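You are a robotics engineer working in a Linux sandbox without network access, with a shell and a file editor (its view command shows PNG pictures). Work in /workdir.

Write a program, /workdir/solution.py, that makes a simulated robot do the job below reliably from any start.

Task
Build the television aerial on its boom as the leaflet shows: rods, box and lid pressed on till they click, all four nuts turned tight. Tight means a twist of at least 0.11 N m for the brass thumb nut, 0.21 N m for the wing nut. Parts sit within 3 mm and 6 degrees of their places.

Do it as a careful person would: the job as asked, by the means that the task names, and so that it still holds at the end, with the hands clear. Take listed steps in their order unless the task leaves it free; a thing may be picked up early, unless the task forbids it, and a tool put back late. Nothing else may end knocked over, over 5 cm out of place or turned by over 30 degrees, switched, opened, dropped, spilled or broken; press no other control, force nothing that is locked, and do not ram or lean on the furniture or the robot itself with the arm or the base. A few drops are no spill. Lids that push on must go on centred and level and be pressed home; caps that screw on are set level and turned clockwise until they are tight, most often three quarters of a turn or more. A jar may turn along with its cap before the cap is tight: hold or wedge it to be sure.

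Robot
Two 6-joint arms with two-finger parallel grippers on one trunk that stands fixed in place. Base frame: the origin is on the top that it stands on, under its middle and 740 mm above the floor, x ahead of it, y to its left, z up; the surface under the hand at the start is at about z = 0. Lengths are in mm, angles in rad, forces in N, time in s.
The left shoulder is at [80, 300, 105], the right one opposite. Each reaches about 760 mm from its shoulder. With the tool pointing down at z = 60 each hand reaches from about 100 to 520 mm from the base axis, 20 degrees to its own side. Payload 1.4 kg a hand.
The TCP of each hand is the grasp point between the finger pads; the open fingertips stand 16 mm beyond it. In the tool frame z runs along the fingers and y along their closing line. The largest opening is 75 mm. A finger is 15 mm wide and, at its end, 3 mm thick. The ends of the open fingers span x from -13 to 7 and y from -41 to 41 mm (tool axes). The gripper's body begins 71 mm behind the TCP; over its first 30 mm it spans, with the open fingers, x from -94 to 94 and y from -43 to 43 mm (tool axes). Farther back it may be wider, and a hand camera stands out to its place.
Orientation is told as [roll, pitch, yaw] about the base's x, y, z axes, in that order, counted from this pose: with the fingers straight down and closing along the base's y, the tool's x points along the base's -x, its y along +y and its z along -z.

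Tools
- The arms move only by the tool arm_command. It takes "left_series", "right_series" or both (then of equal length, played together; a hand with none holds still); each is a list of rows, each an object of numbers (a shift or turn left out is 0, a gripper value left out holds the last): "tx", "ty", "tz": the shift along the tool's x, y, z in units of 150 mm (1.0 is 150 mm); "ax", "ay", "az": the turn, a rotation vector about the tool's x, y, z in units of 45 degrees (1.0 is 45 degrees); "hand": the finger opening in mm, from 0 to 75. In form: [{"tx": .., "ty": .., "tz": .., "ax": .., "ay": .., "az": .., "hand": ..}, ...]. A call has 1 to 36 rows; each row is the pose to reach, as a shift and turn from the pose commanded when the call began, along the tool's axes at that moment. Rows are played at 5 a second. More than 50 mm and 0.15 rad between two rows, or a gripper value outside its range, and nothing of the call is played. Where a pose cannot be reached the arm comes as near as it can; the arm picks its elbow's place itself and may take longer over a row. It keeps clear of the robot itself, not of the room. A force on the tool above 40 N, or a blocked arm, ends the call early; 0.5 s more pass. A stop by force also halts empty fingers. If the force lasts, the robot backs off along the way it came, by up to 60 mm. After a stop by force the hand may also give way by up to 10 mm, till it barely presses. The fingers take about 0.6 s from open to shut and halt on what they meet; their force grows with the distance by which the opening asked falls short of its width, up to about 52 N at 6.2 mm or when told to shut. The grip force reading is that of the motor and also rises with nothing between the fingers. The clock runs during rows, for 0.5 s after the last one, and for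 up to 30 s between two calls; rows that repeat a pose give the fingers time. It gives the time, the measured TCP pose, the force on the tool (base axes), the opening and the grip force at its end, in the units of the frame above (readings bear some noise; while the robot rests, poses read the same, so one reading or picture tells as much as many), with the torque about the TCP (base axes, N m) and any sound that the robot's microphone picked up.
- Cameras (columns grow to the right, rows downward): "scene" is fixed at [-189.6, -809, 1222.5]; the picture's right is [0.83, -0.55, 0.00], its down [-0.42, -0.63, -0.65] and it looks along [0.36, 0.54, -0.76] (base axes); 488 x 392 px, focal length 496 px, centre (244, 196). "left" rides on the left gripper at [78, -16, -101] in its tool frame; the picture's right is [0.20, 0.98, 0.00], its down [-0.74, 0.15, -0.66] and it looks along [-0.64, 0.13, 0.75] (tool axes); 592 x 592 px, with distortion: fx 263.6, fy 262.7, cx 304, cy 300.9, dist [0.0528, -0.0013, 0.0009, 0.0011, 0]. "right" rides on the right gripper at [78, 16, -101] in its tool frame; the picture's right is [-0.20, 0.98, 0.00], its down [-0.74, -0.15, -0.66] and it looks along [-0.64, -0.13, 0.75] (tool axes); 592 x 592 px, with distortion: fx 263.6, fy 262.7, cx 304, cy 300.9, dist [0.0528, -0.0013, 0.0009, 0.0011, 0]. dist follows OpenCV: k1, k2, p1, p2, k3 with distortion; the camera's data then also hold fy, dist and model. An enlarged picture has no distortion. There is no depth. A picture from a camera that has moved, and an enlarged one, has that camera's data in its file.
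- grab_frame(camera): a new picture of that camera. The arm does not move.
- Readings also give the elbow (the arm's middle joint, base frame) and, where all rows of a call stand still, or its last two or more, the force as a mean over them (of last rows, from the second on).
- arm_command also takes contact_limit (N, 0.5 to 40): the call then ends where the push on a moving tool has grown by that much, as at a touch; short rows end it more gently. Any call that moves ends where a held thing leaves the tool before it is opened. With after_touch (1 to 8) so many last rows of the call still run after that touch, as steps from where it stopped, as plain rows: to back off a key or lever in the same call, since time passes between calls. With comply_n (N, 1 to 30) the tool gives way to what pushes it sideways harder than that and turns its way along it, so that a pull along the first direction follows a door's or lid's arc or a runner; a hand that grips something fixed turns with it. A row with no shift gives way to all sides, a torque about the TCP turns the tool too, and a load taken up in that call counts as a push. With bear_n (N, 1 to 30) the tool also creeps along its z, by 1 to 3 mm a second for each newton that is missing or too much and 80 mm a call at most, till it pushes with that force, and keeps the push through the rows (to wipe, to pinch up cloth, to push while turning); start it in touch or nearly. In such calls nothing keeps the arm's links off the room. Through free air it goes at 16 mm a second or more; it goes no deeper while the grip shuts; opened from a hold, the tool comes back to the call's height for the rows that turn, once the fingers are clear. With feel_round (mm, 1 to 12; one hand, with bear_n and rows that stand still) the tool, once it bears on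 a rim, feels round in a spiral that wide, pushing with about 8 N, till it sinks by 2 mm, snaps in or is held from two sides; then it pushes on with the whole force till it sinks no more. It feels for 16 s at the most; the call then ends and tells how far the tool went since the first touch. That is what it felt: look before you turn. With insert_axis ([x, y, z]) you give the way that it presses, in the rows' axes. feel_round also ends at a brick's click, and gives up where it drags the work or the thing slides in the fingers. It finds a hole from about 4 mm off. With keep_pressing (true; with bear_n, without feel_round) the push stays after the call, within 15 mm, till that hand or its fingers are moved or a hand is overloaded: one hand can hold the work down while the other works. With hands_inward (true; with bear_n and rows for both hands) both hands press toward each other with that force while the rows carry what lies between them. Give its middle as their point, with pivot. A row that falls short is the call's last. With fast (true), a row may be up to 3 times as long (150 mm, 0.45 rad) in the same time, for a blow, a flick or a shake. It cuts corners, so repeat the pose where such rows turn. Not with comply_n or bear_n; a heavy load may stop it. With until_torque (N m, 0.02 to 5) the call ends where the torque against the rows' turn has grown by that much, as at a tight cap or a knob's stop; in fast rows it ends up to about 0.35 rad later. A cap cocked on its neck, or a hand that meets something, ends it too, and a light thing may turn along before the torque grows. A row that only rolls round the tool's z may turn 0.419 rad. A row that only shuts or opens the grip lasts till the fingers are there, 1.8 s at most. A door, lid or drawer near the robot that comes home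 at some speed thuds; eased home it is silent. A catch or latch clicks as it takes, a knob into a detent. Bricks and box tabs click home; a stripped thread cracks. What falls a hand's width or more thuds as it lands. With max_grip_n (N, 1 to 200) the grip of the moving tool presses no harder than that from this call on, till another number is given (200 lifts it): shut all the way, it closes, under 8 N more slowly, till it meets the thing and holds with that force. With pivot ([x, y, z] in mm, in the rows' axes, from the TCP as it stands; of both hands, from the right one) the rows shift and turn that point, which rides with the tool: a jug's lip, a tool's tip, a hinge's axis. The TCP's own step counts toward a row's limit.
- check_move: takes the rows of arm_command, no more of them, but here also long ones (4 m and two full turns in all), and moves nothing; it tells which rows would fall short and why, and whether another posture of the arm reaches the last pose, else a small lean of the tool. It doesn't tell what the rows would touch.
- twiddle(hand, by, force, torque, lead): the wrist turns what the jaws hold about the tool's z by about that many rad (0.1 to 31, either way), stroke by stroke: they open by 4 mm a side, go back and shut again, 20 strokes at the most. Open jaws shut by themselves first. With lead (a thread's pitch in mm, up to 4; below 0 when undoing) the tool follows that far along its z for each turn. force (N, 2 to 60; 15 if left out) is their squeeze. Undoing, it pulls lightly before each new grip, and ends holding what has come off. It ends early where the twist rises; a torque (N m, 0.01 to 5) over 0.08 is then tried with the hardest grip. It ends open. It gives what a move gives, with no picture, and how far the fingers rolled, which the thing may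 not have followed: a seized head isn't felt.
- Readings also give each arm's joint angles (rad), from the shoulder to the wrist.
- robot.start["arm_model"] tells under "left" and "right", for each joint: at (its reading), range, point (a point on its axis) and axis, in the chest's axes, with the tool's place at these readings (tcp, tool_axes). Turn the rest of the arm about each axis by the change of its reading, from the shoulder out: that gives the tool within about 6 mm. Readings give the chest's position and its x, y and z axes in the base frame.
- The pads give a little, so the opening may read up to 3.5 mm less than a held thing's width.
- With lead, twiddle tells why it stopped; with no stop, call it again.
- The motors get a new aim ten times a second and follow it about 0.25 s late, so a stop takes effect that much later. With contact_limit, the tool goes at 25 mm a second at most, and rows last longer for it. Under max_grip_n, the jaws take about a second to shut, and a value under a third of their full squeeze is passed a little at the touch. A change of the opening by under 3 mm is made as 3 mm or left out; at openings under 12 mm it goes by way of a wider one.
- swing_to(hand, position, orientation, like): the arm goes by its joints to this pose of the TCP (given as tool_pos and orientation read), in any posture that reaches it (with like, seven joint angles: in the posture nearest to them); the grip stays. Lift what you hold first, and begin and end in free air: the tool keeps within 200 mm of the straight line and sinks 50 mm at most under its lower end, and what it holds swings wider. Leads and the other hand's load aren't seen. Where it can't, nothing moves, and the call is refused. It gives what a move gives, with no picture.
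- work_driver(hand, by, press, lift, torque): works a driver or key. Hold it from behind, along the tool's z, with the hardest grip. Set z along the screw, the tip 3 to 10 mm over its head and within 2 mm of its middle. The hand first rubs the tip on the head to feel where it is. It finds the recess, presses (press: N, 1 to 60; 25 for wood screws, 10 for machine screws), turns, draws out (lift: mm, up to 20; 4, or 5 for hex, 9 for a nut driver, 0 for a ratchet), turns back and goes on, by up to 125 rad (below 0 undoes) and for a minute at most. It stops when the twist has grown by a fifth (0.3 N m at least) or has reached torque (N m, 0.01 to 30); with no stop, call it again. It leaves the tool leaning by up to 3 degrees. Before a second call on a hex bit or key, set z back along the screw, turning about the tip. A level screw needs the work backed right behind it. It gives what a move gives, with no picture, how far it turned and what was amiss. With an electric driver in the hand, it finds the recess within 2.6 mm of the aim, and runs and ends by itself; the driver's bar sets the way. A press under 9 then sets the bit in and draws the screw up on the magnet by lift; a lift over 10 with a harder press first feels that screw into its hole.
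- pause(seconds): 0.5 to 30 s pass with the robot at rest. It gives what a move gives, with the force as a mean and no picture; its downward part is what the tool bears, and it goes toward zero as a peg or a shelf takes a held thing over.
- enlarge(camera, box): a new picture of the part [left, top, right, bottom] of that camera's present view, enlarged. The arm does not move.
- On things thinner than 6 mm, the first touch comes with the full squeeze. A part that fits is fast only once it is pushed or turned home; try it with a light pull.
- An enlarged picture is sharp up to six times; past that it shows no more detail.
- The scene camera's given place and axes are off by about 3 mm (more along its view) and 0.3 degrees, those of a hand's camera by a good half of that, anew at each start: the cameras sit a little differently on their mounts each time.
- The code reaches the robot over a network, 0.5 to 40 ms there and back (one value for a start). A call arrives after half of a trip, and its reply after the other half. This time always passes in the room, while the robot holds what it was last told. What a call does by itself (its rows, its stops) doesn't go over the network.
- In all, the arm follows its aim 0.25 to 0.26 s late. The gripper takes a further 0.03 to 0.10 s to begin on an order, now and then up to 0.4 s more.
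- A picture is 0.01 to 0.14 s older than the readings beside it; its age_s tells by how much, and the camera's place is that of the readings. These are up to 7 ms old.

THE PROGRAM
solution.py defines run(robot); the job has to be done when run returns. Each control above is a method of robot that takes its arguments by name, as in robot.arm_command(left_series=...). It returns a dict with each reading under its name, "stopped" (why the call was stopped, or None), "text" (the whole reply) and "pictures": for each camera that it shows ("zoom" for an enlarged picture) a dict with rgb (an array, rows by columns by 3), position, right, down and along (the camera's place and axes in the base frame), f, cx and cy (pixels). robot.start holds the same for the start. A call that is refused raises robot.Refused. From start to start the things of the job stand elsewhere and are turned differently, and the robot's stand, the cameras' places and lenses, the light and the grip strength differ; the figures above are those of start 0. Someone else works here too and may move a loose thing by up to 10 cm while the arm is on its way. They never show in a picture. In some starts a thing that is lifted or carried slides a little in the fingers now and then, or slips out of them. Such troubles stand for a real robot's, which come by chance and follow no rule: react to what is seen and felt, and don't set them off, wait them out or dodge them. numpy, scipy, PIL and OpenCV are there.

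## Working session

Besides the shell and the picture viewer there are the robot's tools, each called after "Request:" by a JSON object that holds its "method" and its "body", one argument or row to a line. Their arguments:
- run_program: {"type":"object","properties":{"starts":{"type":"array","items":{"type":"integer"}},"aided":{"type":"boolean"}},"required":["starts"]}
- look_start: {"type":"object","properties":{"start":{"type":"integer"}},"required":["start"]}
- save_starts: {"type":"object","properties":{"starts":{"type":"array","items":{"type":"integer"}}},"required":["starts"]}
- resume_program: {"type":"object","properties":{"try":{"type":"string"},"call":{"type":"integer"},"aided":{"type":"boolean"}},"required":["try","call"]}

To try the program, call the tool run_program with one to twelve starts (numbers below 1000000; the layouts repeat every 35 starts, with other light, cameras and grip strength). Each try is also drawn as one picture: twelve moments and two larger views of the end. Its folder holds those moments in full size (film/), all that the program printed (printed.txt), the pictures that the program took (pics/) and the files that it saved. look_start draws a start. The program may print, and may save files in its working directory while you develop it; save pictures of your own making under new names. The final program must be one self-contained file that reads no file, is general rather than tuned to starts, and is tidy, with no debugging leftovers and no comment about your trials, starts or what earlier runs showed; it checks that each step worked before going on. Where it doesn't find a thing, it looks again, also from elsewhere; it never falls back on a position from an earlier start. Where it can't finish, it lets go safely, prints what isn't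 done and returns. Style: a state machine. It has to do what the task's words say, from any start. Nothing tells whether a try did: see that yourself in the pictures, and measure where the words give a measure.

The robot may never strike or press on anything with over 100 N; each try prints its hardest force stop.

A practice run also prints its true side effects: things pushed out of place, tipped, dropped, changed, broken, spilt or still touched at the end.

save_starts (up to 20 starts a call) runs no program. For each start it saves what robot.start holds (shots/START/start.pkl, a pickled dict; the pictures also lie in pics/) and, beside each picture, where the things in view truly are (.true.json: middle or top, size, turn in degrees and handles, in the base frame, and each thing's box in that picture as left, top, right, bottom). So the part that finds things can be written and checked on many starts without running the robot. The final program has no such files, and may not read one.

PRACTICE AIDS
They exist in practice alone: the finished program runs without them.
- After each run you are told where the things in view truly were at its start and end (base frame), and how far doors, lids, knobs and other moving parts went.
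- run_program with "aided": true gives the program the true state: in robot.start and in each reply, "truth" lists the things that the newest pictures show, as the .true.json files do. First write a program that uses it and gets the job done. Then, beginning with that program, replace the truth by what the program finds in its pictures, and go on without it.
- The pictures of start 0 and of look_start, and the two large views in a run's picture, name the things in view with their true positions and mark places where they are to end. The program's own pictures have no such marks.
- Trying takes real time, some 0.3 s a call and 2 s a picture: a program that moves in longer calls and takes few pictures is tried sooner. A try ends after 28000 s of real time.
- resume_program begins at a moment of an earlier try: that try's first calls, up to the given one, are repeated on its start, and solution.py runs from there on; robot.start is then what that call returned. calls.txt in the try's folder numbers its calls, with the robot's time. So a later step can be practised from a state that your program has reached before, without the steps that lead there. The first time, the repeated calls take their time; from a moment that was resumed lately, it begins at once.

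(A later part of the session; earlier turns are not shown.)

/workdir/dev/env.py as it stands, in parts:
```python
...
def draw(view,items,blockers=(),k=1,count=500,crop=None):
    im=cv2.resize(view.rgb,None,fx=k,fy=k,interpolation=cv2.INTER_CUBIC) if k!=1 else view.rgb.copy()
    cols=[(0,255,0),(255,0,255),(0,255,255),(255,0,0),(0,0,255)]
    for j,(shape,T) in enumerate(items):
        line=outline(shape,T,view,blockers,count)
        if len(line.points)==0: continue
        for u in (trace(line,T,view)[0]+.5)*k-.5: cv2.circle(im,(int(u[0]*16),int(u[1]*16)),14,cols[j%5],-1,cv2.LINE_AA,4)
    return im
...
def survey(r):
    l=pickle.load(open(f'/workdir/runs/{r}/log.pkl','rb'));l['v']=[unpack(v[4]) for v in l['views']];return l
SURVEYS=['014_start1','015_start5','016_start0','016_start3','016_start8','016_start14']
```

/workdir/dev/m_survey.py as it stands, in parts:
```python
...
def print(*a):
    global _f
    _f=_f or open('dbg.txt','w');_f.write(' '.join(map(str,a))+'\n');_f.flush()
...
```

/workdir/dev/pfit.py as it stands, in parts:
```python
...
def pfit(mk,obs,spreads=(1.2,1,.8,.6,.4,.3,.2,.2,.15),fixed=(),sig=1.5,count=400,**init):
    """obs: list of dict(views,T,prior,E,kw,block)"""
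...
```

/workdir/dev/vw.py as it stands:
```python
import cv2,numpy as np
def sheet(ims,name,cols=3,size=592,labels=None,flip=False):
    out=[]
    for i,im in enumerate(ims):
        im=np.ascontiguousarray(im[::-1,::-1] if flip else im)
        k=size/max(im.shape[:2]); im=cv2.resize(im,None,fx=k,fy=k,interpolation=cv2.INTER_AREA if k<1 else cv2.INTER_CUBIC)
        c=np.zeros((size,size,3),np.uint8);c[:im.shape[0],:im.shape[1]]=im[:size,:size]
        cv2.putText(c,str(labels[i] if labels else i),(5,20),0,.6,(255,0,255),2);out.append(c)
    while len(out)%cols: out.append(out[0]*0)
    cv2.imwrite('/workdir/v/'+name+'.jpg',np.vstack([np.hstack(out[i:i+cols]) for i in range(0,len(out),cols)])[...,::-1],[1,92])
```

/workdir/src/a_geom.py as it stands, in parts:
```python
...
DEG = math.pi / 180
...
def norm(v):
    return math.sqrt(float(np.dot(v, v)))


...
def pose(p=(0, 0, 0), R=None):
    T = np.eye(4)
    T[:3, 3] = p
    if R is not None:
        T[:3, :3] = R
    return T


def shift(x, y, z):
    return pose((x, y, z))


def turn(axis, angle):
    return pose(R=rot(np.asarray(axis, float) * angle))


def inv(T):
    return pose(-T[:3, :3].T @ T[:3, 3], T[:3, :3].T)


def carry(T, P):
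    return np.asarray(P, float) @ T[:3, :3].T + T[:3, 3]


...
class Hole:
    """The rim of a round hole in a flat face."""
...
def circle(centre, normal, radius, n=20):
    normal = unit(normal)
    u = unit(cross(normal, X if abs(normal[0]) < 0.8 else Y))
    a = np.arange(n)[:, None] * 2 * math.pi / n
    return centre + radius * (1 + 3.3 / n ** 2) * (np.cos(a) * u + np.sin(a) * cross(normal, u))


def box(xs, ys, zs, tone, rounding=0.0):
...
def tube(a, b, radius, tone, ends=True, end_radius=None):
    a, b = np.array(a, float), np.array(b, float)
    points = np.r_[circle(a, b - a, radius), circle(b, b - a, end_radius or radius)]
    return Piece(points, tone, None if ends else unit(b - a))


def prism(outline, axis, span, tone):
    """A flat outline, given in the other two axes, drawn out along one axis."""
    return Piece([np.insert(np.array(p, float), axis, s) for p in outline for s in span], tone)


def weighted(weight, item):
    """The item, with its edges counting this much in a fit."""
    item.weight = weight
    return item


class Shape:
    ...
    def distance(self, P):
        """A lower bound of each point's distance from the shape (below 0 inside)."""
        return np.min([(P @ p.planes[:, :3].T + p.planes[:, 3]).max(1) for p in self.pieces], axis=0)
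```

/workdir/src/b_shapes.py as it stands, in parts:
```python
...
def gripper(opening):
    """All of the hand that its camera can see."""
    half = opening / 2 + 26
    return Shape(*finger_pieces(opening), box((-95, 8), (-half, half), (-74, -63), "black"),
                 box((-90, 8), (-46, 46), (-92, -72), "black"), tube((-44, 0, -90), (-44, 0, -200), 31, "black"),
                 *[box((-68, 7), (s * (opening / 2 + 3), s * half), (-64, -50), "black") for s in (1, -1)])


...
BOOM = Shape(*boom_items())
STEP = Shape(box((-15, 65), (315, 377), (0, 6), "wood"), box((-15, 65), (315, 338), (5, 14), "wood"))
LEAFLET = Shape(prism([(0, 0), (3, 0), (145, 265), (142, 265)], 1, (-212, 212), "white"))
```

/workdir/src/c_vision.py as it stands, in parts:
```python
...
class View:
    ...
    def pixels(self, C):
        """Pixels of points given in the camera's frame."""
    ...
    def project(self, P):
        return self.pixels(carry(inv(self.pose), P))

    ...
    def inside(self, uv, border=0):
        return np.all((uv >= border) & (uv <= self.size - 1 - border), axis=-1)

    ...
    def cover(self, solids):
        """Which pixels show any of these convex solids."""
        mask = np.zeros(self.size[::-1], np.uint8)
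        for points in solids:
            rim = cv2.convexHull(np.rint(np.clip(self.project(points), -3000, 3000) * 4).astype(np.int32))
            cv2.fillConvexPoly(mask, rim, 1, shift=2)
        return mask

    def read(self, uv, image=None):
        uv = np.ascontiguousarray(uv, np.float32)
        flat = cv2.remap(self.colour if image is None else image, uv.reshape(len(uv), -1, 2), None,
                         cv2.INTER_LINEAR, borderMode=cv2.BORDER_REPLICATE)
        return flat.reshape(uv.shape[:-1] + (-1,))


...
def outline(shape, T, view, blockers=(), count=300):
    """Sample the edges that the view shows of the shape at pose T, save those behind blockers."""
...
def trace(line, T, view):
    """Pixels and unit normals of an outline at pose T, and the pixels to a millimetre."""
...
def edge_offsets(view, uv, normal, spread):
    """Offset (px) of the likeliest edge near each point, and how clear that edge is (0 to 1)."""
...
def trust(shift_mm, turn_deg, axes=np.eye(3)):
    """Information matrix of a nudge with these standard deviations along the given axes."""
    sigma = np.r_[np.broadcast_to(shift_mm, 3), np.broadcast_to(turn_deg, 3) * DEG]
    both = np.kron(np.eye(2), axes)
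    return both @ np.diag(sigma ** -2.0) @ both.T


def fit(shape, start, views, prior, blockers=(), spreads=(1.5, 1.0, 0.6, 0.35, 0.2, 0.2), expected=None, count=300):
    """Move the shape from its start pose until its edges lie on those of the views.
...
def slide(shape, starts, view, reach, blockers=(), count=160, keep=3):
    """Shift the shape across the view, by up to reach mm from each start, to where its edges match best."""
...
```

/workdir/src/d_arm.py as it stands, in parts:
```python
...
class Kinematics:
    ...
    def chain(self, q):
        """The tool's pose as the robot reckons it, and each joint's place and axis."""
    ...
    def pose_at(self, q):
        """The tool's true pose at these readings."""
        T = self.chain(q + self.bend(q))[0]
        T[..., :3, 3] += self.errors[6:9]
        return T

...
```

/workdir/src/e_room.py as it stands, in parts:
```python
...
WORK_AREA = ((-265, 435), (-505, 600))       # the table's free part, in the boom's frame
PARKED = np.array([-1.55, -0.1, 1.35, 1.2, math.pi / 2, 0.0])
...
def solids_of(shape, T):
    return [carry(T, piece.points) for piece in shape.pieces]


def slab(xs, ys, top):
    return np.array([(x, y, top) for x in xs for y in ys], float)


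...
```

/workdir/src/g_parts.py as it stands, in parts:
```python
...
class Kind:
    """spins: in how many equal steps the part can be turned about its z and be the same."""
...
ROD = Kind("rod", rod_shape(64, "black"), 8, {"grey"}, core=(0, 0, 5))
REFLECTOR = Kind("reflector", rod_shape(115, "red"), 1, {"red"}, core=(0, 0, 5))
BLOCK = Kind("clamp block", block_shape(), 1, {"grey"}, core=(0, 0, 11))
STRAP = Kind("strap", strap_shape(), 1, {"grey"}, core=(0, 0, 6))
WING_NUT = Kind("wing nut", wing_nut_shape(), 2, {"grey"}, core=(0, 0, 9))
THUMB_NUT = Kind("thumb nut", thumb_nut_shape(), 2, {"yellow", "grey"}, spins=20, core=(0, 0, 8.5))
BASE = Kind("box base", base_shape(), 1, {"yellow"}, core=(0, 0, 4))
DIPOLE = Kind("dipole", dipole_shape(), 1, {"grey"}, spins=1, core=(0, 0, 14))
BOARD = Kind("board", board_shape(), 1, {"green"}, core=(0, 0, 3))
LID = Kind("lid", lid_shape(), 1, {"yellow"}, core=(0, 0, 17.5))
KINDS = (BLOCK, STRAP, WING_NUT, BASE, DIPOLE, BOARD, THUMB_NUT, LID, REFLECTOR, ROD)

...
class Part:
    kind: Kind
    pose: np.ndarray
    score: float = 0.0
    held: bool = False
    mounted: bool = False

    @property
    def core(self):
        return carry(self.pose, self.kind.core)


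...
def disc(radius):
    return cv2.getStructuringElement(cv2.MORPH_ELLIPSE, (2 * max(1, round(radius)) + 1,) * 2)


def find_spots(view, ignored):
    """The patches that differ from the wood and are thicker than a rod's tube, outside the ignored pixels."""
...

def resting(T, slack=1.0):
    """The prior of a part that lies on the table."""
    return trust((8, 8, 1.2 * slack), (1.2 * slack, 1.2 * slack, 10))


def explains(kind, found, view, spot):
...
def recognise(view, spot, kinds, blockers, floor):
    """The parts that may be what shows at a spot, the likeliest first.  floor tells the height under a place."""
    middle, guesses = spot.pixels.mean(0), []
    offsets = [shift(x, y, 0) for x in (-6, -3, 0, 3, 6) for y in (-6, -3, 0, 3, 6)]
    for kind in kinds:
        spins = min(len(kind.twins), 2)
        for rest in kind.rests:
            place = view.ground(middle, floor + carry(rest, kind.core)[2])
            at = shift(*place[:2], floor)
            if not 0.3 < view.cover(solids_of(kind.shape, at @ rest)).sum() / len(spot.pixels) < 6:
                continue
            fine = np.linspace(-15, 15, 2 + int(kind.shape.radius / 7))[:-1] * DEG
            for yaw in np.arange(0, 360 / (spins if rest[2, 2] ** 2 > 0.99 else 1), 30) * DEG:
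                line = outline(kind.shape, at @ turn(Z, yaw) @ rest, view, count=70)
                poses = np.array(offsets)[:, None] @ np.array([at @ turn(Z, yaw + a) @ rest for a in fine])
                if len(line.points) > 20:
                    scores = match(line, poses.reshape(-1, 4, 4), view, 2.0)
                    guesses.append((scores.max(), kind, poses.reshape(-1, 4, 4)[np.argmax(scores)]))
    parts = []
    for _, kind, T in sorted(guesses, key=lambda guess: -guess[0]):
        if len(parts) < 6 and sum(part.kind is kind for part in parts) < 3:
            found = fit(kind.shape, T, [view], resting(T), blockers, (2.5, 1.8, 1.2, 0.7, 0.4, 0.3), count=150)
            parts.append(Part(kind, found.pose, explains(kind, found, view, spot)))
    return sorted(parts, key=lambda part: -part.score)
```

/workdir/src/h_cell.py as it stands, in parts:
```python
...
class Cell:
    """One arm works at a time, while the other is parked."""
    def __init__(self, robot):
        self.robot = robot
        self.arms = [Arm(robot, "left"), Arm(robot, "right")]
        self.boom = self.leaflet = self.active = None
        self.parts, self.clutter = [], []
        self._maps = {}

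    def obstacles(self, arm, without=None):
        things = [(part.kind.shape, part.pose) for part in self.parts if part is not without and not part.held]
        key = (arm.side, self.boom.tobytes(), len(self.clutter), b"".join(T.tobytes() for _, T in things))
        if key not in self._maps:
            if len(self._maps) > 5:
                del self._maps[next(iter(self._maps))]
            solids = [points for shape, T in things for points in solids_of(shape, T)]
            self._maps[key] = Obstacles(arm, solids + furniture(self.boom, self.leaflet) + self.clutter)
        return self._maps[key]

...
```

```bash
cd /workdir && python - <<'E'
p='src/g_parts.py';s=open(p).read()
s=s.replace('''KINDS = (BLOCK''','''DIPOLE.rests.append(np.eye(4))               # level, on its wooden step
UNKNOWN = Kind("unknown thing", Shape(tube((0, 0, 0), (0, 0, 30), 15, "black")), 30, set(), spins=20)
KINDS = (BLOCK''')
s=s.replace('''    score: float = 0.0
    held''','''    score: float = 0.0
    detail: float = 0.0     # pixels to a millimetre, when it was last seen
    held''')
s=s.replace('''def resting(T, slack=1.0):
    """The prior of a part that lies on the table."""
    return trust((8, 8, 1.2 * slack), (1.2 * slack, 1.2 * slack, 10))

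''','''def fit_lying(kind, T, view, blockers, reach=2.5, count=150):
    """Fit a part that lies about as T tells; if that fails, let it lean on something."""
    spreads = np.geomspace(reach, 0.3, 6)
    level_fit = fit(kind.shape, T, [view], trust((8, 8, 1.2), (1, 1, 10)), blockers, spreads, count=count)
    if level_fit.score > 0.8:
        return level_fit
    leaning = fit(kind.shape, T, [view], trust((8, 8, 4), 10), blockers, np.geomspace(1.5 * reach, 0.3, 10), count=count)
    return leaning if leaning.score > level_fit.score + 0.1 else level_fit

''')
s=s.replace('''            found = fit(kind.shape, T, [view], resting(T), blockers, (2.5, 1.8, 1.2, 0.7, 0.4, 0.3), count=150)
''','''            found = fit_lying(kind, T, view, blockers)
''')
open(p,'w').write(s)
p='src/h_cell.py';s=open(p).read()
s=s.replace("        self.parts, self.clutter = [], []\n","        self.parts = []\n")
s=s.replace("len(self.clutter), ","").replace(" + self.clutter)",")")
s=s.rstrip()+'''

    def blockers(self, arm, without=None):
        """What may hide a thing from this arm's camera."""
        things = [(part.kind.shape, part.pose) for part in self.parts if part is not without and part.kind is not UNKNOWN
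                  and (part.held or part.mounted)]
        return [(gripper(round(arm.opening)), arm.pose), (BOOM, self.boom)] + things

    def hidden_pixels(self, arm, view):
        """The pixels that show the robot or the leaflet."""
        lumps = [np.r_[circle((0, 0, 0), Z, 52), circle((-20, 0, 110), Z, 52)],
                 np.r_[circle((-20, 0, 110), Z, 35), circle((-150, 0, 400), Z, 45)]]
        for each in self.arms:
            x, y, _ = each.base
            places = np.r_[[each.base], each.chain(each.q)[1][1:4]]
            lumps += [slab((x - 42, x + 42), (y - 105, y + 105), 3)]
            lumps += [np.vstack([circle(a + (b - a) * t, axis, 48, 8) for axis in (X, Y, Z)])
                      for a, b in zip(places, places[1:]) for t in np.linspace(0, 1, 7)]
        lumps = [points for points in lumps if carry(inv(view.pose), points)[:, 2].min() > 20]
        lumps += solids_of(gripper(round(arm.opening)), arm.pose)[:-3] + solids_of(gripper(round(arm.opening)), arm.pose)[-2:]
        lumps += solids_of(LEAFLET, self.leaflet) + [carry(self.leaflet, slab((0, 190), (-215, 215), 0))]
        return cv2.dilate(view.cover(lumps), disc(view.f[0] / 55))

    def notice(self, arm, view):
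        """Bring what is known of the loose parts up to date with a view."""
        hidden = self.hidden_pixels(arm, view)
        room = cv2.distanceTransform(np.pad(1 - hidden, 1), cv2.DIST_L2, 3)[1:-1, 1:-1]
        blockers = self.blockers(arm)

        def detail_at(point, clear_mm):
            C = carry(inv(view.pose), point)
            u, v = np.clip(np.rint(view.pixels(C)), 0, view.size - 1).astype(int)
            detail = view.f[0] / max(C[2], 1)
            return detail if C[2] > 40 and detail > 0.85 and room[v, u] > clear_mm * detail else 0.0

        for part in [part for part in self.parts if not part.held and not part.mounted]:
            detail = detail_at(part.core, 14)
            if detail and part.kind is UNKNOWN:
                self.parts.remove(part)
            elif detail > 0.5 * part.detail:
                found = fit_lying(part.kind, part.pose, view, blockers, 3.5)
                if found.score < 0.55 and found.seen > 50:
                    self.parts.remove(part)
                elif found.seen > 50 and detail > 0.8 * part.detail:
                    part.pose, part.detail = found.pose, detail
        fixed = solids_of(BOOM, self.boom) + [s for p in self.parts if p.held or p.mounted for s in solids_of(p.kind.shape, p.pose)]
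        (near, far), (right, left) = WORK_AREA
        for spot in find_spots(view, hidden | cv2.dilate(view.cover(fixed), disc(view.f[0] / 130))):
            x, y, _ = carry(inv(self.boom), spot.place)
            known = view.cover([s for part in self.parts for s in solids_of(part.kind.shape, part.pose)])
            u, v = spot.pixels.T
            detail = detail_at(spot.place, 9)
            if (not detail or not (near - 40 < x < far - 20 and right < y < left) or spot.area > 7000 or room[v, u].min() < 3
                    or cv2.dilate(known, disc(2.5 * detail))[v, u].mean() > 0.5):
                continue
            on_step = STEP.distance(np.array([[x, y, 3]]))[0] < 0
            kinds = [kind for kind in KINDS if spot.colour in kind.colours]
            best = (recognise(view, spot, kinds, blockers, 6 * on_step) or [Part(UNKNOWN, np.eye(4))])[0]
            if best.score > 0.55:
                self.admit(best, detail)
            elif not on_step:
                self.admit(Part(UNKNOWN, shift(*spot.place[:2], 0)), detail)

    def admit(self, part, detail):
        """Add a part that has been found, in place of older entries that cannot be true as well."""
        part.detail = detail
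        loose = [other for other in self.parts if not other.held and not other.mounted]
        if part.kind is not UNKNOWN:
            for other in loose:
                if part.kind.shape.distance(carry(inv(part.pose), other.core)[None])[0] < 5:
                    self.parts.remove(other)
        self.parts.append(part)


'''
open(p,'w').write(s)
E
cat > dev/t26.py <<'E'
from env import *
NAMES={'short aerial rod':ROD,'long reflector rod':REFLECTOR,'mast clamp block':BLOCK,'mast clamp strap':STRAP,'wing nut':WING_NUT,'brass thumb nut':THUMB_NUT,'junction box base':BASE,'folded dipole':DIPOLE,'matching board':BOARD,'junction box lid':LID}
class R: pass
rec=recognise;LOG=[]
def recognise(view,spot,*a):
    t=time.time();r=rec(view,spot,*a)
    LOG.append((view,spot,r))
    if V: print('   spot',spot.place[:2].round(),spot.colour,round(spot.area),[(p.kind.name[:7],round(p.score,2)) for p in r[:5]],'%.1fs'%(time.time()-t))
    return r
V='-v' in sys.argv
ims=[]
for r in [a for a in sys.argv[1:] if a!='-v'] or SURVEYS:
    l=survey(r);rb=R();rb.start=pickle.load(open(f"/workdir/shots/{r.split('start')[1]}/start.pkl",'rb'))
    cell=Cell(rb);cell.boom,cell.leaflet=l['boom'],l['leaflet'];t0=time.time();LOG.clear()
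    for (side,q,T,m,_),v in zip(l['views'],l['v']):
        for a in cell.arms:
            a.errors=l['errors'][a.side];a.q=q if a.side==side else PARKED;a.pose=a.pose_at(a.q)
            if a.side==side: arm=a
        cell.notice(arm,v)
    print(r,'%.0fs'%(time.time()-t0),{k.name:sum(p.kind is k for p in cell.parts) for k in KINDS+(UNKNOWN,) if sum(p.kind is k for p in cell.parts)!=k.count},'min score',sorted((round(p.score,2),p.kind.name) for p in cell.parts if p.kind is not UNKNOWN)[:3])
    tr=[t for t in l['truth'].values() if t['name'] in NAMES]
    for p in cell.parts:
        t=min(tr,key=lambda t:norm(np.array(t['centre'])-p.core))
        if NAMES[t['name']] is not p.kind or norm(np.array(t['centre'])-p.core)>25 or abs(math.degrees(math.acos(np.clip(p.pose[2,2],-1,1)))-t['tilt'])>5:
            print('  ?',p.kind.name,p.core.round(),round(p.score,2),'tilt',round(math.degrees(math.acos(np.clip(p.pose[2,2],-1,1)))),t['name'],t['centre'],t['tilt'])
            v,sp,_=min(LOG[::-1],key=lambda e:norm(e[1].place-p.core));u,w=np.clip(sp.pixels.mean(0).astype(int),100,490)
            ims.append(draw(v,[(p.kind.shape,p.pose)],count=100)[w-100:w+100,u-100:u+100])
if ims: sheet(ims[:24],'a',6,260)
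E
cd dev && export OMP_NUM_THREADS=1 OPENBLAS_NUM_THREADS=1 && python t26.py -v 016_start0
```

```text
016_start0 29s {'dipole': 0, 'thumb nut': 4, 'rod': 5, 'unknown thing': 6} min score [(np.float64(0.56), 'rod'), (np.float64(0.58), 'rod'), (np.float64(0.6), 'reflector')]
  ? thumb nut [463. 518. -13.] 0.67 tilt 152 folded dipole [476.0, 504.0, 11.0] 14Traceback (most recent call last):
  File "/workdir/dev/t26.py", line 26, in <module>
    v,sp,_=min(LOG[::-1],key=lambda e:norm(e[1].place-p.core));u,w=np.clip(sp.pixels.mean(0).astype(int),100,490)
           ~~~^^^^^^^^^^^^^^^^^^^^^^^^^^^^^^^^^^^^^^^^^^^^^^^^
ValueError: min() iterable argument is empty
```

```bash
cd /workdir/dev && export OMP_NUM_THREADS=1 OPENBLAS_NUM_THREADS=1 && sed -i 's/^V=/import env;env.recognise=recognise\nV=/; s/round(p.score,2)/round(float(p.score),2)/g' t26.py && python t26.py -v 016_start0
```

```text
   spot [239. 437.] grey 2044 [('clamp b', 0.85), ('clamp b', 0.55), ('strap', 0.43), ('clamp b', 0.4), ('strap', 0.29)] 1.1s
   spot [498. 518.] grey 1485 [('dipole', 0.49), ('dipole', 0.46), ('rod', 0.41), ('dipole', 0.38), ('rod', 0.35)] 1.2s
   spot [459. 512.] grey 282 [('thumb n', 0.67), ('thumb n', 0.65), ('thumb n', 0.62), ('wing nu', 0.48), ('wing nu', 0.43)] 0.6s
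   spot [482. 474.] grey 263 [('thumb n', 0.92), ('thumb n', 0.78), ('thumb n', 0.74), ('wing nu', 0.37), ('wing nu', 0.35)] 0.4s
   spot [542. 445.] grey 199 [('wing nu', 0.37), ('wing nu', 0.25), ('strap', 0.25), ('strap', 0.22), ('strap', 0.2)] 0.4s
   spot [463. 573.] grey 191 [('wing nu', 0.27), ('strap', 0.24), ('wing nu', 0.2), ('thumb n', 0.17), ('wing nu', 0.14)] 0.3s
   spot [510. 428.] grey 178 [('wing nu', 0.35), ('strap', 0.31), ('strap', 0.28), ('strap', 0.24), ('wing nu', 0.21)] 0.3s
   spot [440. 544.] grey 141 [('wing nu', 0.47), ('wing nu', 0.33), ('wing nu', 0.27), ('strap', 0.18), ('strap', 0.16)] 0.3s
   spot [528. 467.] grey 112 [('wing nu', 0.4), ('wing nu', 0.39), ('wing nu', 0.32), ('thumb n', 0.21), ('thumb n', 0.2)] 0.3s
   spot [436. 586.] grey 95 [('wing nu', 0.47), ('wing nu', 0.37), ('wing nu', 0.36), ('thumb n', 0.24), ('thumb n', 0.24)] 0.3s
   spot [508. 439.] grey 1048 [('strap', 0.13), ('strap', 0.12), ('dipole', 0.1), ('strap', 0.08), ('dipole', 0.07)] 1.1s
   spot [500. 512.] grey 795 [('dipole', 0.43), ('thumb n', 0.37), ('dipole', 0.36), ('dipole', 0.36), ('thumb n', 0.35)] 1.2s
   spot [546. 427.] grey 110 [('wing nu', 0.37), ('strap', 0.25), ('strap', 0.24), ('wing nu', 0.24), ('strap', 0.2)] 0.4s
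   spot [691. 394.] grey 1338 [('strap', 0.68), ('clamp b', 0.43), ('strap', 0.4), ('clamp b', 0.33), ('clamp b', 0.28)] 1.1s
   spot [468. 285.] yellow 4647 [('box bas', 0.78), ('box bas', 0.76), ('lid', 0.75), ('lid', 0.58), ('lid', 0.57)] 0.6s
   spot [484. 467.] grey 284 [('thumb n', 0.74), ('thumb n', 0.73), ('thumb n', 0.71), ('wing nu', 0.58), ('wing nu', 0.57)] 0.7s
   spot [495. 448.] grey 208 [('wing nu', 0.42), ('wing nu', 0.34), ('wing nu', 0.22), ('strap', 0.21), ('strap', 0.17)] 0.4s
   spot [187. 314.] red 95 [] 0.0s
   spot [171. 198.] red 1187 [('reflect', 0.47), ('reflect', 0.31), ('reflect', 0.27)] 0.4s
   spot [167. 200.] red 1317 [('reflect', 0.6), ('reflect', 0.28), ('reflect', 0.22)] 0.4s
   spot [189.  -2.] grey 1028 [('rod', 0.34), ('rod', 0.33), ('dipole', 0.3), ('dipole', 0.24), ('strap', 0.12)] 1.2s
   spot [ 264. -125.] yellow 522 [('thumb n', 0.88), ('thumb n', 0.87), ('thumb n', 0.87), ('box bas', 0.13), ('box bas', 0.1)] 0.2s
   spot [183.  60.] grey 76 [('wing nu', 0.43), ('wing nu', 0.31), ('thumb n', 0.26), ('thumb n', 0.25), ('thumb n', 0.22)] 0.3s
   spot [477.  51.] green 1220 [('board', 0.98), ('board', 0.97), ('board', 0.9)] 0.2s
   spot [412. 161.] grey 399 [('wing nu', 0.46), ('thumb n', 0.32), ('wing nu', 0.3), ('thumb n', 0.27), ('thumb n', 0.27)] 0.7s
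   spot [502. 167.] yellow 5819 [('lid', 0.97), ('lid', 0.97), ('lid', 0.97), ('box bas', 0.34), ('box bas', 0.34)] 0.5s
   spot [416. 167.] grey 318 [('wing nu', 0.62), ('wing nu', 0.62), ('thumb n', 0.3), ('wing nu', 0.3), ('thumb n', 0.3)] 0.7s
   spot [439. -65.] grey 68 [('wing nu', 0.38), ('wing nu', 0.34), ('thumb n', 0.32), ('wing nu', 0.23), ('thumb n', 0.22)] 0.3s
   spot [ 429. -126.] grey 608 [('rod', 0.59), ('dipole', 0.57), ('dipole', 0.51), ('dipole', 0.5), ('strap', 0.2)] 1.4s
   spot [ 492. -124.] grey 534 [('wing nu', 0.82), ('wing nu', 0.77), ('wing nu', 0.77), ('thumb n', 0.31), ('thumb n', 0.29)] 1.1s
   spot [491. -76.] yellow 317 [('thumb n', 0.89), ('thumb n', 0.88), ('thumb n', 0.87)] 0.1s
   spot [189.   6.] grey 1352 [('rod', 0.6), ('dipole', 0.47), ('rod', 0.43), ('strap', 0.2), ('wing nu', 0.14)] 1.2s
   spot [ 205. -225.] grey 2368 [('rod', 0.53), ('rod', 0.42), ('dipole', 0.27), ('dipole', 0.26), ('rod', 0.25)] 1.1s
   spot [ 419. -137.] grey 1403 [('rod', 0.56), ('rod', 0.56), ('rod', 0.42), ('dipole', 0.36), ('dipole', 0.23)] 1.2s
   spot [ 444. -262.] grey 1890 [('rod', 0.48), ('rod', 0.3), ('dipole', 0.24), ('dipole', 0.21), ('dipole', 0.21)] 1.1s
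   spot [ 467. -320.] grey 193 [('strap', 0.43), ('wing nu', 0.42), ('wing nu', 0.34), ('wing nu', 0.31), ('thumb n', 0.2)] 0.4s
   spot [ 431. -222.] grey 282 [('wing nu', 0.31), ('wing nu', 0.31), ('rod', 0.22), ('rod', 0.2), ('strap', 0.17)] 0.6s
   spot [ 599. -318.] grey 1314 [('dipole', 0.34), ('dipole', 0.32), ('rod', 0.17), ('strap', 0.13), ('strap', 0.1)] 1.1s
   spot [ 347. -400.] grey 1551 [('rod', 0.58), ('rod', 0.53), ('dipole', 0.42), ('rod', 0.27), ('dipole', 0.26)] 1.1s
   spot [ 208. -404.] grey 1190 [('rod', 0.65), ('rod', 0.44), ('dipole', 0.41), ('dipole', 0.32), ('dipole', 0.31)] 1.2s
   spot [ 211. -220.] grey 1743 [('rod', 0.62), ('rod', 0.48), ('dipole', 0.36), ('dipole', 0.33), ('dipole', 0.22)] 1.2s
016_start0 30s {'dipole': 0, 'thumb nut': 4, 'rod': 5, 'unknown thing': 6} min score [(0.56, 'rod'), (0.58, 'rod'), (0.6, 'reflector')]
  ? thumb nut [463. 518. -13.] 0.67 tilt 152 folded dipole [476.0, 504.0, 11.0] 14
  ? unknown thing [463. 573.   8.] 0.0 tilt 0 folded dipole [476.0, 504.0, 11.0] 14
  ? unknown thing [436. 586.   8.] 0.0 tilt 0 folded dipole [476.0, 504.0, 11.0] 14
  ? thumb nut [485. 472.  -4.] 0.74 tilt 172 folded dipole [476.0, 504.0, 11.0] 14
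  ? unknown thing [495. 448.   8.] 0.0 tilt 0 folded dipole [476.0, 504.0, 11.0] 14
  ? thumb nut [ 266. -126.   16.] 0.88 tilt 173 brass thumb nut [258.0, -124.0, 9.0] 0
  ? board [486.  56.  -8.] 0.98 tilt 179 matching board [478.0, 52.0, 7.0] 0
  ? wing nut [ 497. -133.   -2.] 0.82 tilt 103 brass thumb nut [484.0, -77.0, 9.0] 0
  ? thumb nut [489. -83.  10.] 0.89 tilt 176 brass thumb nut [484.0, -77.0, 9.0] 0
  ? unknown thing [ 444. -262.    8.] 0.0 tilt 0 short aerial rod [444.0, -271.0, 8.0] 90
  ? unknown thing [ 431. -222.    8.] 0.0 tilt 0 short aerial rod [444.0, -271.0, 8.0] 90
  ? unknown thing [ 599. -318.    8.] 0.0 tilt 0 short aerial rod [582.0, -336.0, 8.0] 90
  ? rod [ 340. -393.   14.] 0.58 tilt 20 short aerial rod [331.0, -394.0, 8.0] 90
```

View /workdir/v/a.jpg

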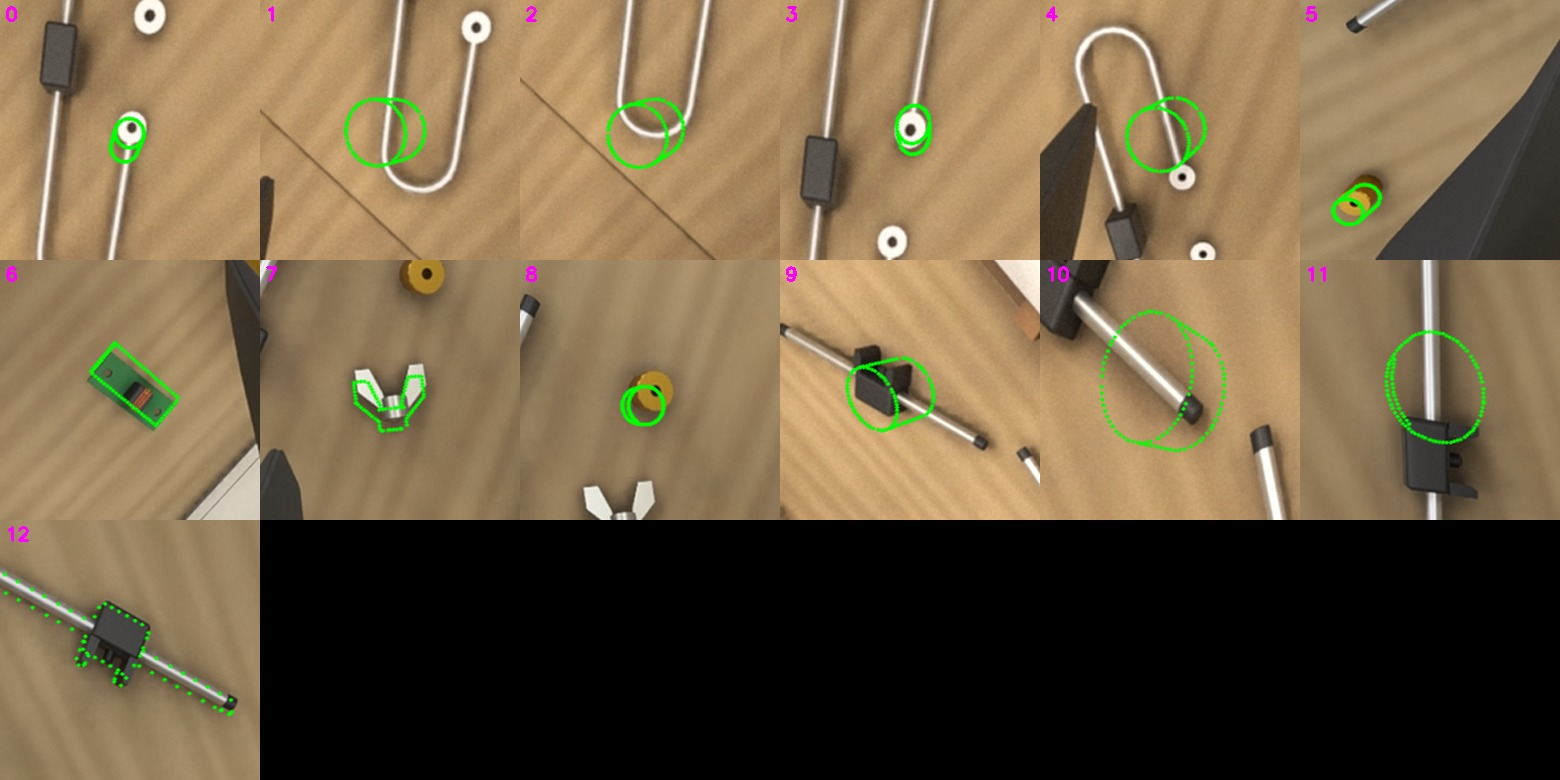

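```bash
cd /workdir/dev && export OMP_NUM_THREADS=1 OPENBLAS_NUM_THREADS=1 && cat >> env.py <<'E'
NAMES={'short aerial rod':ROD,'long reflector rod':REFLECTOR,'mast clamp block':BLOCK,'mast clamp strap':STRAP,'wing nut':WING_NUT,'brass thumb nut':THUMB_NUT,'junction box base':BASE,'folded dipole':DIPOLE,'matching board':BOARD,'junction box lid':LID}
def drawfit(view,shape,T,blockers=(),size=390,count=250,pad=8):
    line=outline(shape,T,view,blockers,count);uv,n,sc=trace(line,T,view);w=np.hypot(.3*sc,.7);off,cl=edge_offsets(view,uv,n,w)
    lo,hi=uv.min(0)-pad,uv.max(0)+pad;c=(lo+hi)/2;k=size/(hi-lo).max()
    M=np.array([[k,0,size/2-k*c[0]],[0,k,size/2-k*c[1]]]);im=cv2.warpAffine(view.rgb,M,(size,size),flags=cv2.INTER_CUBIC)
    for u,g in zip(uv*k+M[:,2],cl*(np.abs(off)<1.2*w)): cv2.circle(im,(int(u[0]*16),int(u[1]*16)),18,(0,255,0) if g>.5 else (255,0,0),-1,cv2.LINE_AA,4)
    return im
E
cat > t27.py <<'E'
from env import *
ims=[];lab=[]
for r in ('016_start0','016_start8'):
    l=survey(r);n={}
    for t in l['truth'].values():
        k=NAMES.get(t['name'])
        if k not in (ROD,DIPOLE,REFLECTOR) or n.get(k,0)>=4: continue
        n[k]=n.get(k,0)+1
        c=np.array(t['centre'])+[l['boom'][0,3]-330,0,0];v=min(zip(l['views'],l['v']),key=lambda a:norm(a[0][3]-c))[1]
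        rest=k.rests[1] if t['tilt']==90 else k.rests[0] if t['tilt'] or k is not DIPOLE else shift(0,0,6)
        best=None
        for y in (90,-90):
            T=shift(c[0],c[1],0)@turn(Z,(t['yaw']+y)*DEG)@(shift(0,17,0) if k is DIPOLE else np.eye(4))@rest
            for _,T0 in slide(k.shape,[T],v,12):
                f=fit(k.shape,T0,[v],trust((8,8,1.2),(1,1,10)),(),np.geomspace(2.5,.3,6),expected=T,count=200)
                if best is None or f.score>best.score: best=f
        if best: ims.append(drawfit(v,k.shape,best.pose,size=500));lab.append('%.2f'%best.score)
sheet(ims,'a',4,500,lab)
E
python t27.py
```

```text
(no output)
```

View /workdir/v/a.jpg

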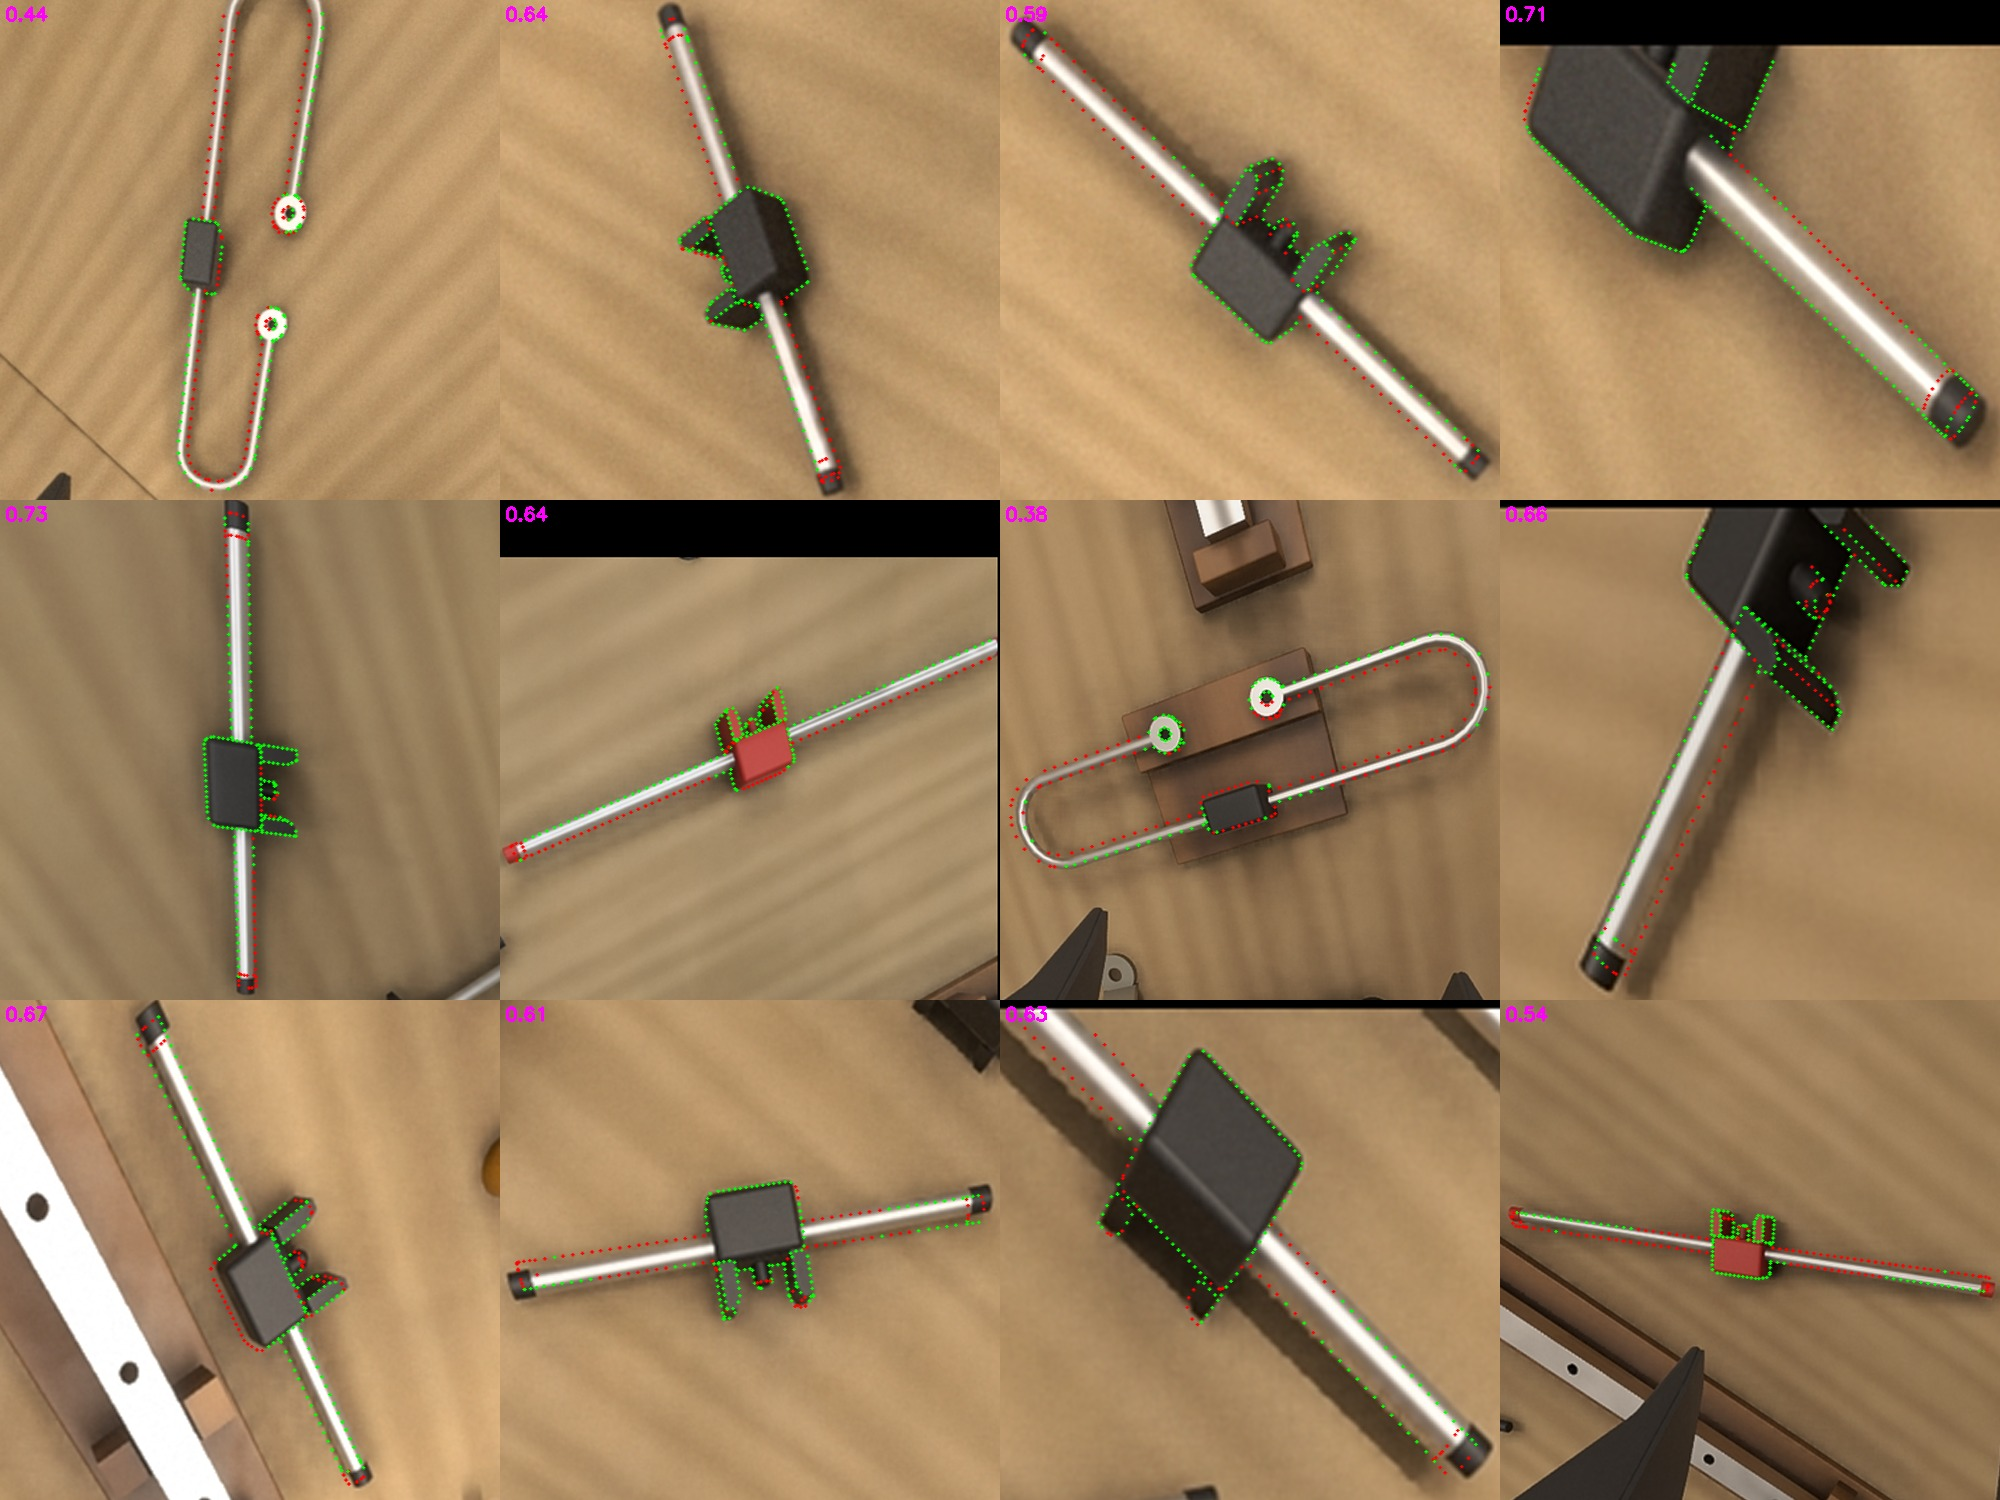

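```bash
cd /workdir/dev && cat pfit.py && python - <<'E'
import json,glob,collections
c=collections.Counter()
for f in glob.glob('/workdir/shots/*/pics/*.true.json'):
    j=json.load(open(f))
    for t in (j if isinstance(j,list) else j['things']): c[(t['name'],tuple(t['size']))]+=1
for k,v in sorted(c.items()): print(k,v)
E
```

```text
import inspect
def tool_pose(r,s): return pose(r[s+'_tool_pos'],Rotation.from_euler('xyz',r[s+'_orientation']).as_matrix()@DOWN)
def nearest(shape,P,W):
    a,b=shape.edges[:,:3],shape.edges[:,3:6];d=b-a;L=(d*d).sum(1)+1e-12
    t=np.clip(((P@d.T)-(a*d).sum(1))/L,0,1)
    Q=a[None]+t[...,None]*d[None]
    dist=np.linalg.norm(Q-P[:,None],axis=2)+.05*(1-np.abs(W@(d/np.sqrt(L)[:,None]).T))
    return Q[np.arange(len(P)),dist.argmin(1)]
def pfit(mk,obs,spreads=(1.2,1,.8,.6,.4,.3,.2,.2,.15),fixed=(),sig=1.5,count=400,**init):
    """obs: list of dict(views,T,prior,E,kw,block)"""
    par={k:p.default for k,p in inspect.signature(mk).parameters.items()};par.update(init)
    names=[k for k in par if isinstance(par[k],float) and k not in fixed];p0=np.array([par[k] for k in names])
    for sp in spreads:
        cache={}
        def sh(k,kw):
            key=(k,str(kw))
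            if key not in cache: cache[key]=mk(**{**par,**kw,**({k:par[k]+.03} if k else {})})
            return cache[key]
        H=np.eye(len(names))/sig**2;g=(p0-[par[k] for k in names])/sig**2;back=[];sc=[]
        for o in obs:
            S=sh(None,o.get('kw',{}));T=o['T'];A=o['prior'].copy();a=o['prior']@gap(T,o.get('E',T));Bm=np.zeros((6,len(names)))
            for vi,v in enumerate(o['views']):
                if 'kws' in o: o['kw']=o['kws'][vi];S=sh(None,o['kw'])
                line=outline(S,T,v,o.get('block',()),count)
                if len(line.points)<5: continue
                uv,n,scale=trace(line,T,v);w=np.hypot(sp*scale,.7);off,clear=edge_offsets(v,uv,n,w)
                J=slopes(line,T,v,n);gm=J[:,:3]@T[:3,:3]
                Jp=np.stack([np.einsum('ij,ij->i',gm,nearest(sh(k,o.get('kw',{})),line.points,line.ways)-line.points)/.03 for k in names],1)
                Jp=np.clip(Jp,-2.5*scale[:,None],2.5*scale[:,None])
                wt=clear/(1+(off/(1.5*w))**2)**2/(np.hypot(.06*scale,.25)**2*count/100)
                A+=(J.T*wt)@J;a+=J.T@(wt*off);Bm+=(J.T*wt)@Jp;H+=(Jp.T*wt)@Jp;g+=Jp.T@(wt*off)
                o['score']=np.mean(clear*(abs(off)<1.2*w));sc.append(o['score'])
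            Ai=np.linalg.inv(A);H-=Bm.T@Ai@Bm;g-=Bm.T@Ai@a;back.append((Ai,a,Bm))
        d=np.linalg.solve(H,g)
        for k,x in zip(names,d): par[k]+=float(x)
        for o,(Ai,a,Bm) in zip(obs,back): o['T']=nudge(o['T'],Ai@(a-Bm@d))
    sd=np.sqrt(np.diag(np.linalg.inv(H)))
    print(mk.__name__,'score %.2f'%np.mean(sc),', '.join(f'{k}={par[k]:.2f}'+('?' if s>.2 else '') for k,s in zip(names,sd)))
    return par
('aerial boom', (555.0, 15.0, 59.0)) 3
('blue plug-in module', (46.0, 12.0, 49.0)) 6
('brass thumb nut', (14.0, 14.0, 17.0)) 63
('folded dipole', (49.0, 208.0, 28.0)) 60
('junction box base', (43.0, 77.0, 38.0)) 60
('junction box lid', (43.0, 77.0, 35.0)) 42
('long reflector rod', (16.0, 230.0, 27.0)) 60
('mast clamp block', (72.0, 20.0, 22.0)) 57
('mast clamp strap', (72.0, 20.0, 16.0)) 60
('matching board', (22.0, 58.0, 13.0)) 57
('short aerial rod', (16.0, 128.0, 27.0)) 462
('white plug-in module', (46.0, 12.0, 49.0)) 3
('wing nut', (30.0, 12.0, 22.0)) 24
('yellow plug-in module', (46.0, 12.0, 49.0)) 3
```

```bash
cd /workdir/dev && export OMP_NUM_THREADS=1 OPENBLAS_NUM_THREADS=1 && cat > t28.py <<'E'
from env import *
exec(open('pfit.py').read())
def rod(half=64,c0=-2.,c1=2.,cr=3.3,tz=5.,tr=2.6,w=12.,d=8.,h=16.):
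    tone='black'
    items = [box((-w, w), (-d, d), (0, h), tone, 1.9), tube((0, 0, 1), (0, 0, -4.9), 2.4, tone, ends=False),
             tube((0, 0, -4.9), (0, 0, -5.9), 2.4, tone, end_radius=1.4)]
    for s in (1, -1):
        items += [prism([(s * 7.8, 0), (s * 12, 0), (s * 12, -11), (s * 9.3, -11), (s * 7.8, -8)], 1, (-8, 8), tone),
                  weighted(0.3, tube((s * 11, 0, tz), (s * (half +c0), 0, tz), tr, "metal", ends=False)),
                  weighted(2,tube((s * (half +c0), 0, tz), (s * (half+c1), 0, tz), cr, tone))]
    return Shape(*items)
def dip(w=12.,d=7.,h=28.,L=84.,D=35.,tz=10.,tr=2.,ex=22.,er=7.,e0=8.,e1=12.,hr=2.4):
    items = [box((-w, w), (-d, d), (0, h), "black", 1.8)]
    for s in (1, -1):
        bend = [(s * (L + D/2 * math.sin(a)), D/2 * (math.cos(a) - 1), tz) for a in np.linspace(0, math.pi, 8)]
        path = [(s * 11, 0, tz), *bend, (s * 28, -D, tz)]
        items += [weighted(0.3, tube(a, b, tr, "metal", ends=False)) for a, b in zip(path, path[1:])]
        items += [tube((s * ex, -D, e0), (s * ex, -D, e1), er, "metal"), Hole((s * ex, -D, e1), Z, hr)]
    return Shape(*items)
obs={ROD:[],REFLECTOR:[],DIPOLE:[]}
for r in SURVEYS:
    l=survey(r)
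    for t in l['truth'].values():
        k=NAMES.get(t['name'])
        if k not in obs or (k is ROD and len(obs[k])>24): continue
        S=rod(64 if k is ROD else 115) if k is not DIPOLE else dip()
        c=np.array(t['centre'])+[l['boom'][0,3]-330,0,0]
        for v in l['v']:
            if not v.inside(v.project(c[None]),110).all() : continue
            rest=k.rests[1] if t['tilt']==90 else k.rests[0] if t['tilt'] or k is not DIPOLE else shift(0,0,6)
            best=None
            for y in (90,-90):
                T=shift(c[0],c[1],0)@turn(Z,(t['yaw']+y)*DEG)@(shift(0,17,0) if k is DIPOLE else np.eye(4))@rest
                for _,T0 in slide(S,[T],v,12):
                    f=fit(S,T0,[v],trust((8,8,1.2),(2,2,10)),(),np.geomspace(2.5,.3,6),expected=T,count=200)
                    if best is None or f.score>best.score: best=f;E=T
            if best and best.score>(.55 if k is not DIPOLE else .35): obs[k].append(dict(views=[v],T=best.pose,E=E,prior=trust((8,8,1.2),(2,2,10))))
print([len(o) for o in obs.values()])
ims=[]
for k,mk,kw in ((ROD,rod,{}),(REFLECTOR,rod,dict(half=115)),(DIPOLE,dip,{})):
    par=pfit(mk,obs[k],spreads=(2,1.5,1.2,1,.8,.6,.4,.3,.3),count=300,**kw)
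    for o in obs[k][:(2 if k is not DIPOLE else 4)]: ims.append(drawfit(o['views'][0],mk(**par),o['T'],size=500))
sheet(ims,'a',4,500)
E
time python t28.py
```

```text
[25, 15, 13]
rod score 0.79 c0=-2.82, c1=2.77, cr=3.05, tz=5.01, tr=1.42, w=11.82, d=8.00, h=15.71
rod score 0.80 c0=-1.86, c1=3.58, cr=3.06, tz=4.64, tr=1.62, w=11.84, d=7.88, h=15.83
dip score 0.87 w=11.53, d=6.72, h=28.17, L=81.85, D=35.71, tz=12.30, tr=1.34, ex=21.89, er=6.69, e0=13.73, e1=13.86, hr=1.82
real	0m42.829s
user	0m41.871s
sys	0m0.487s
```

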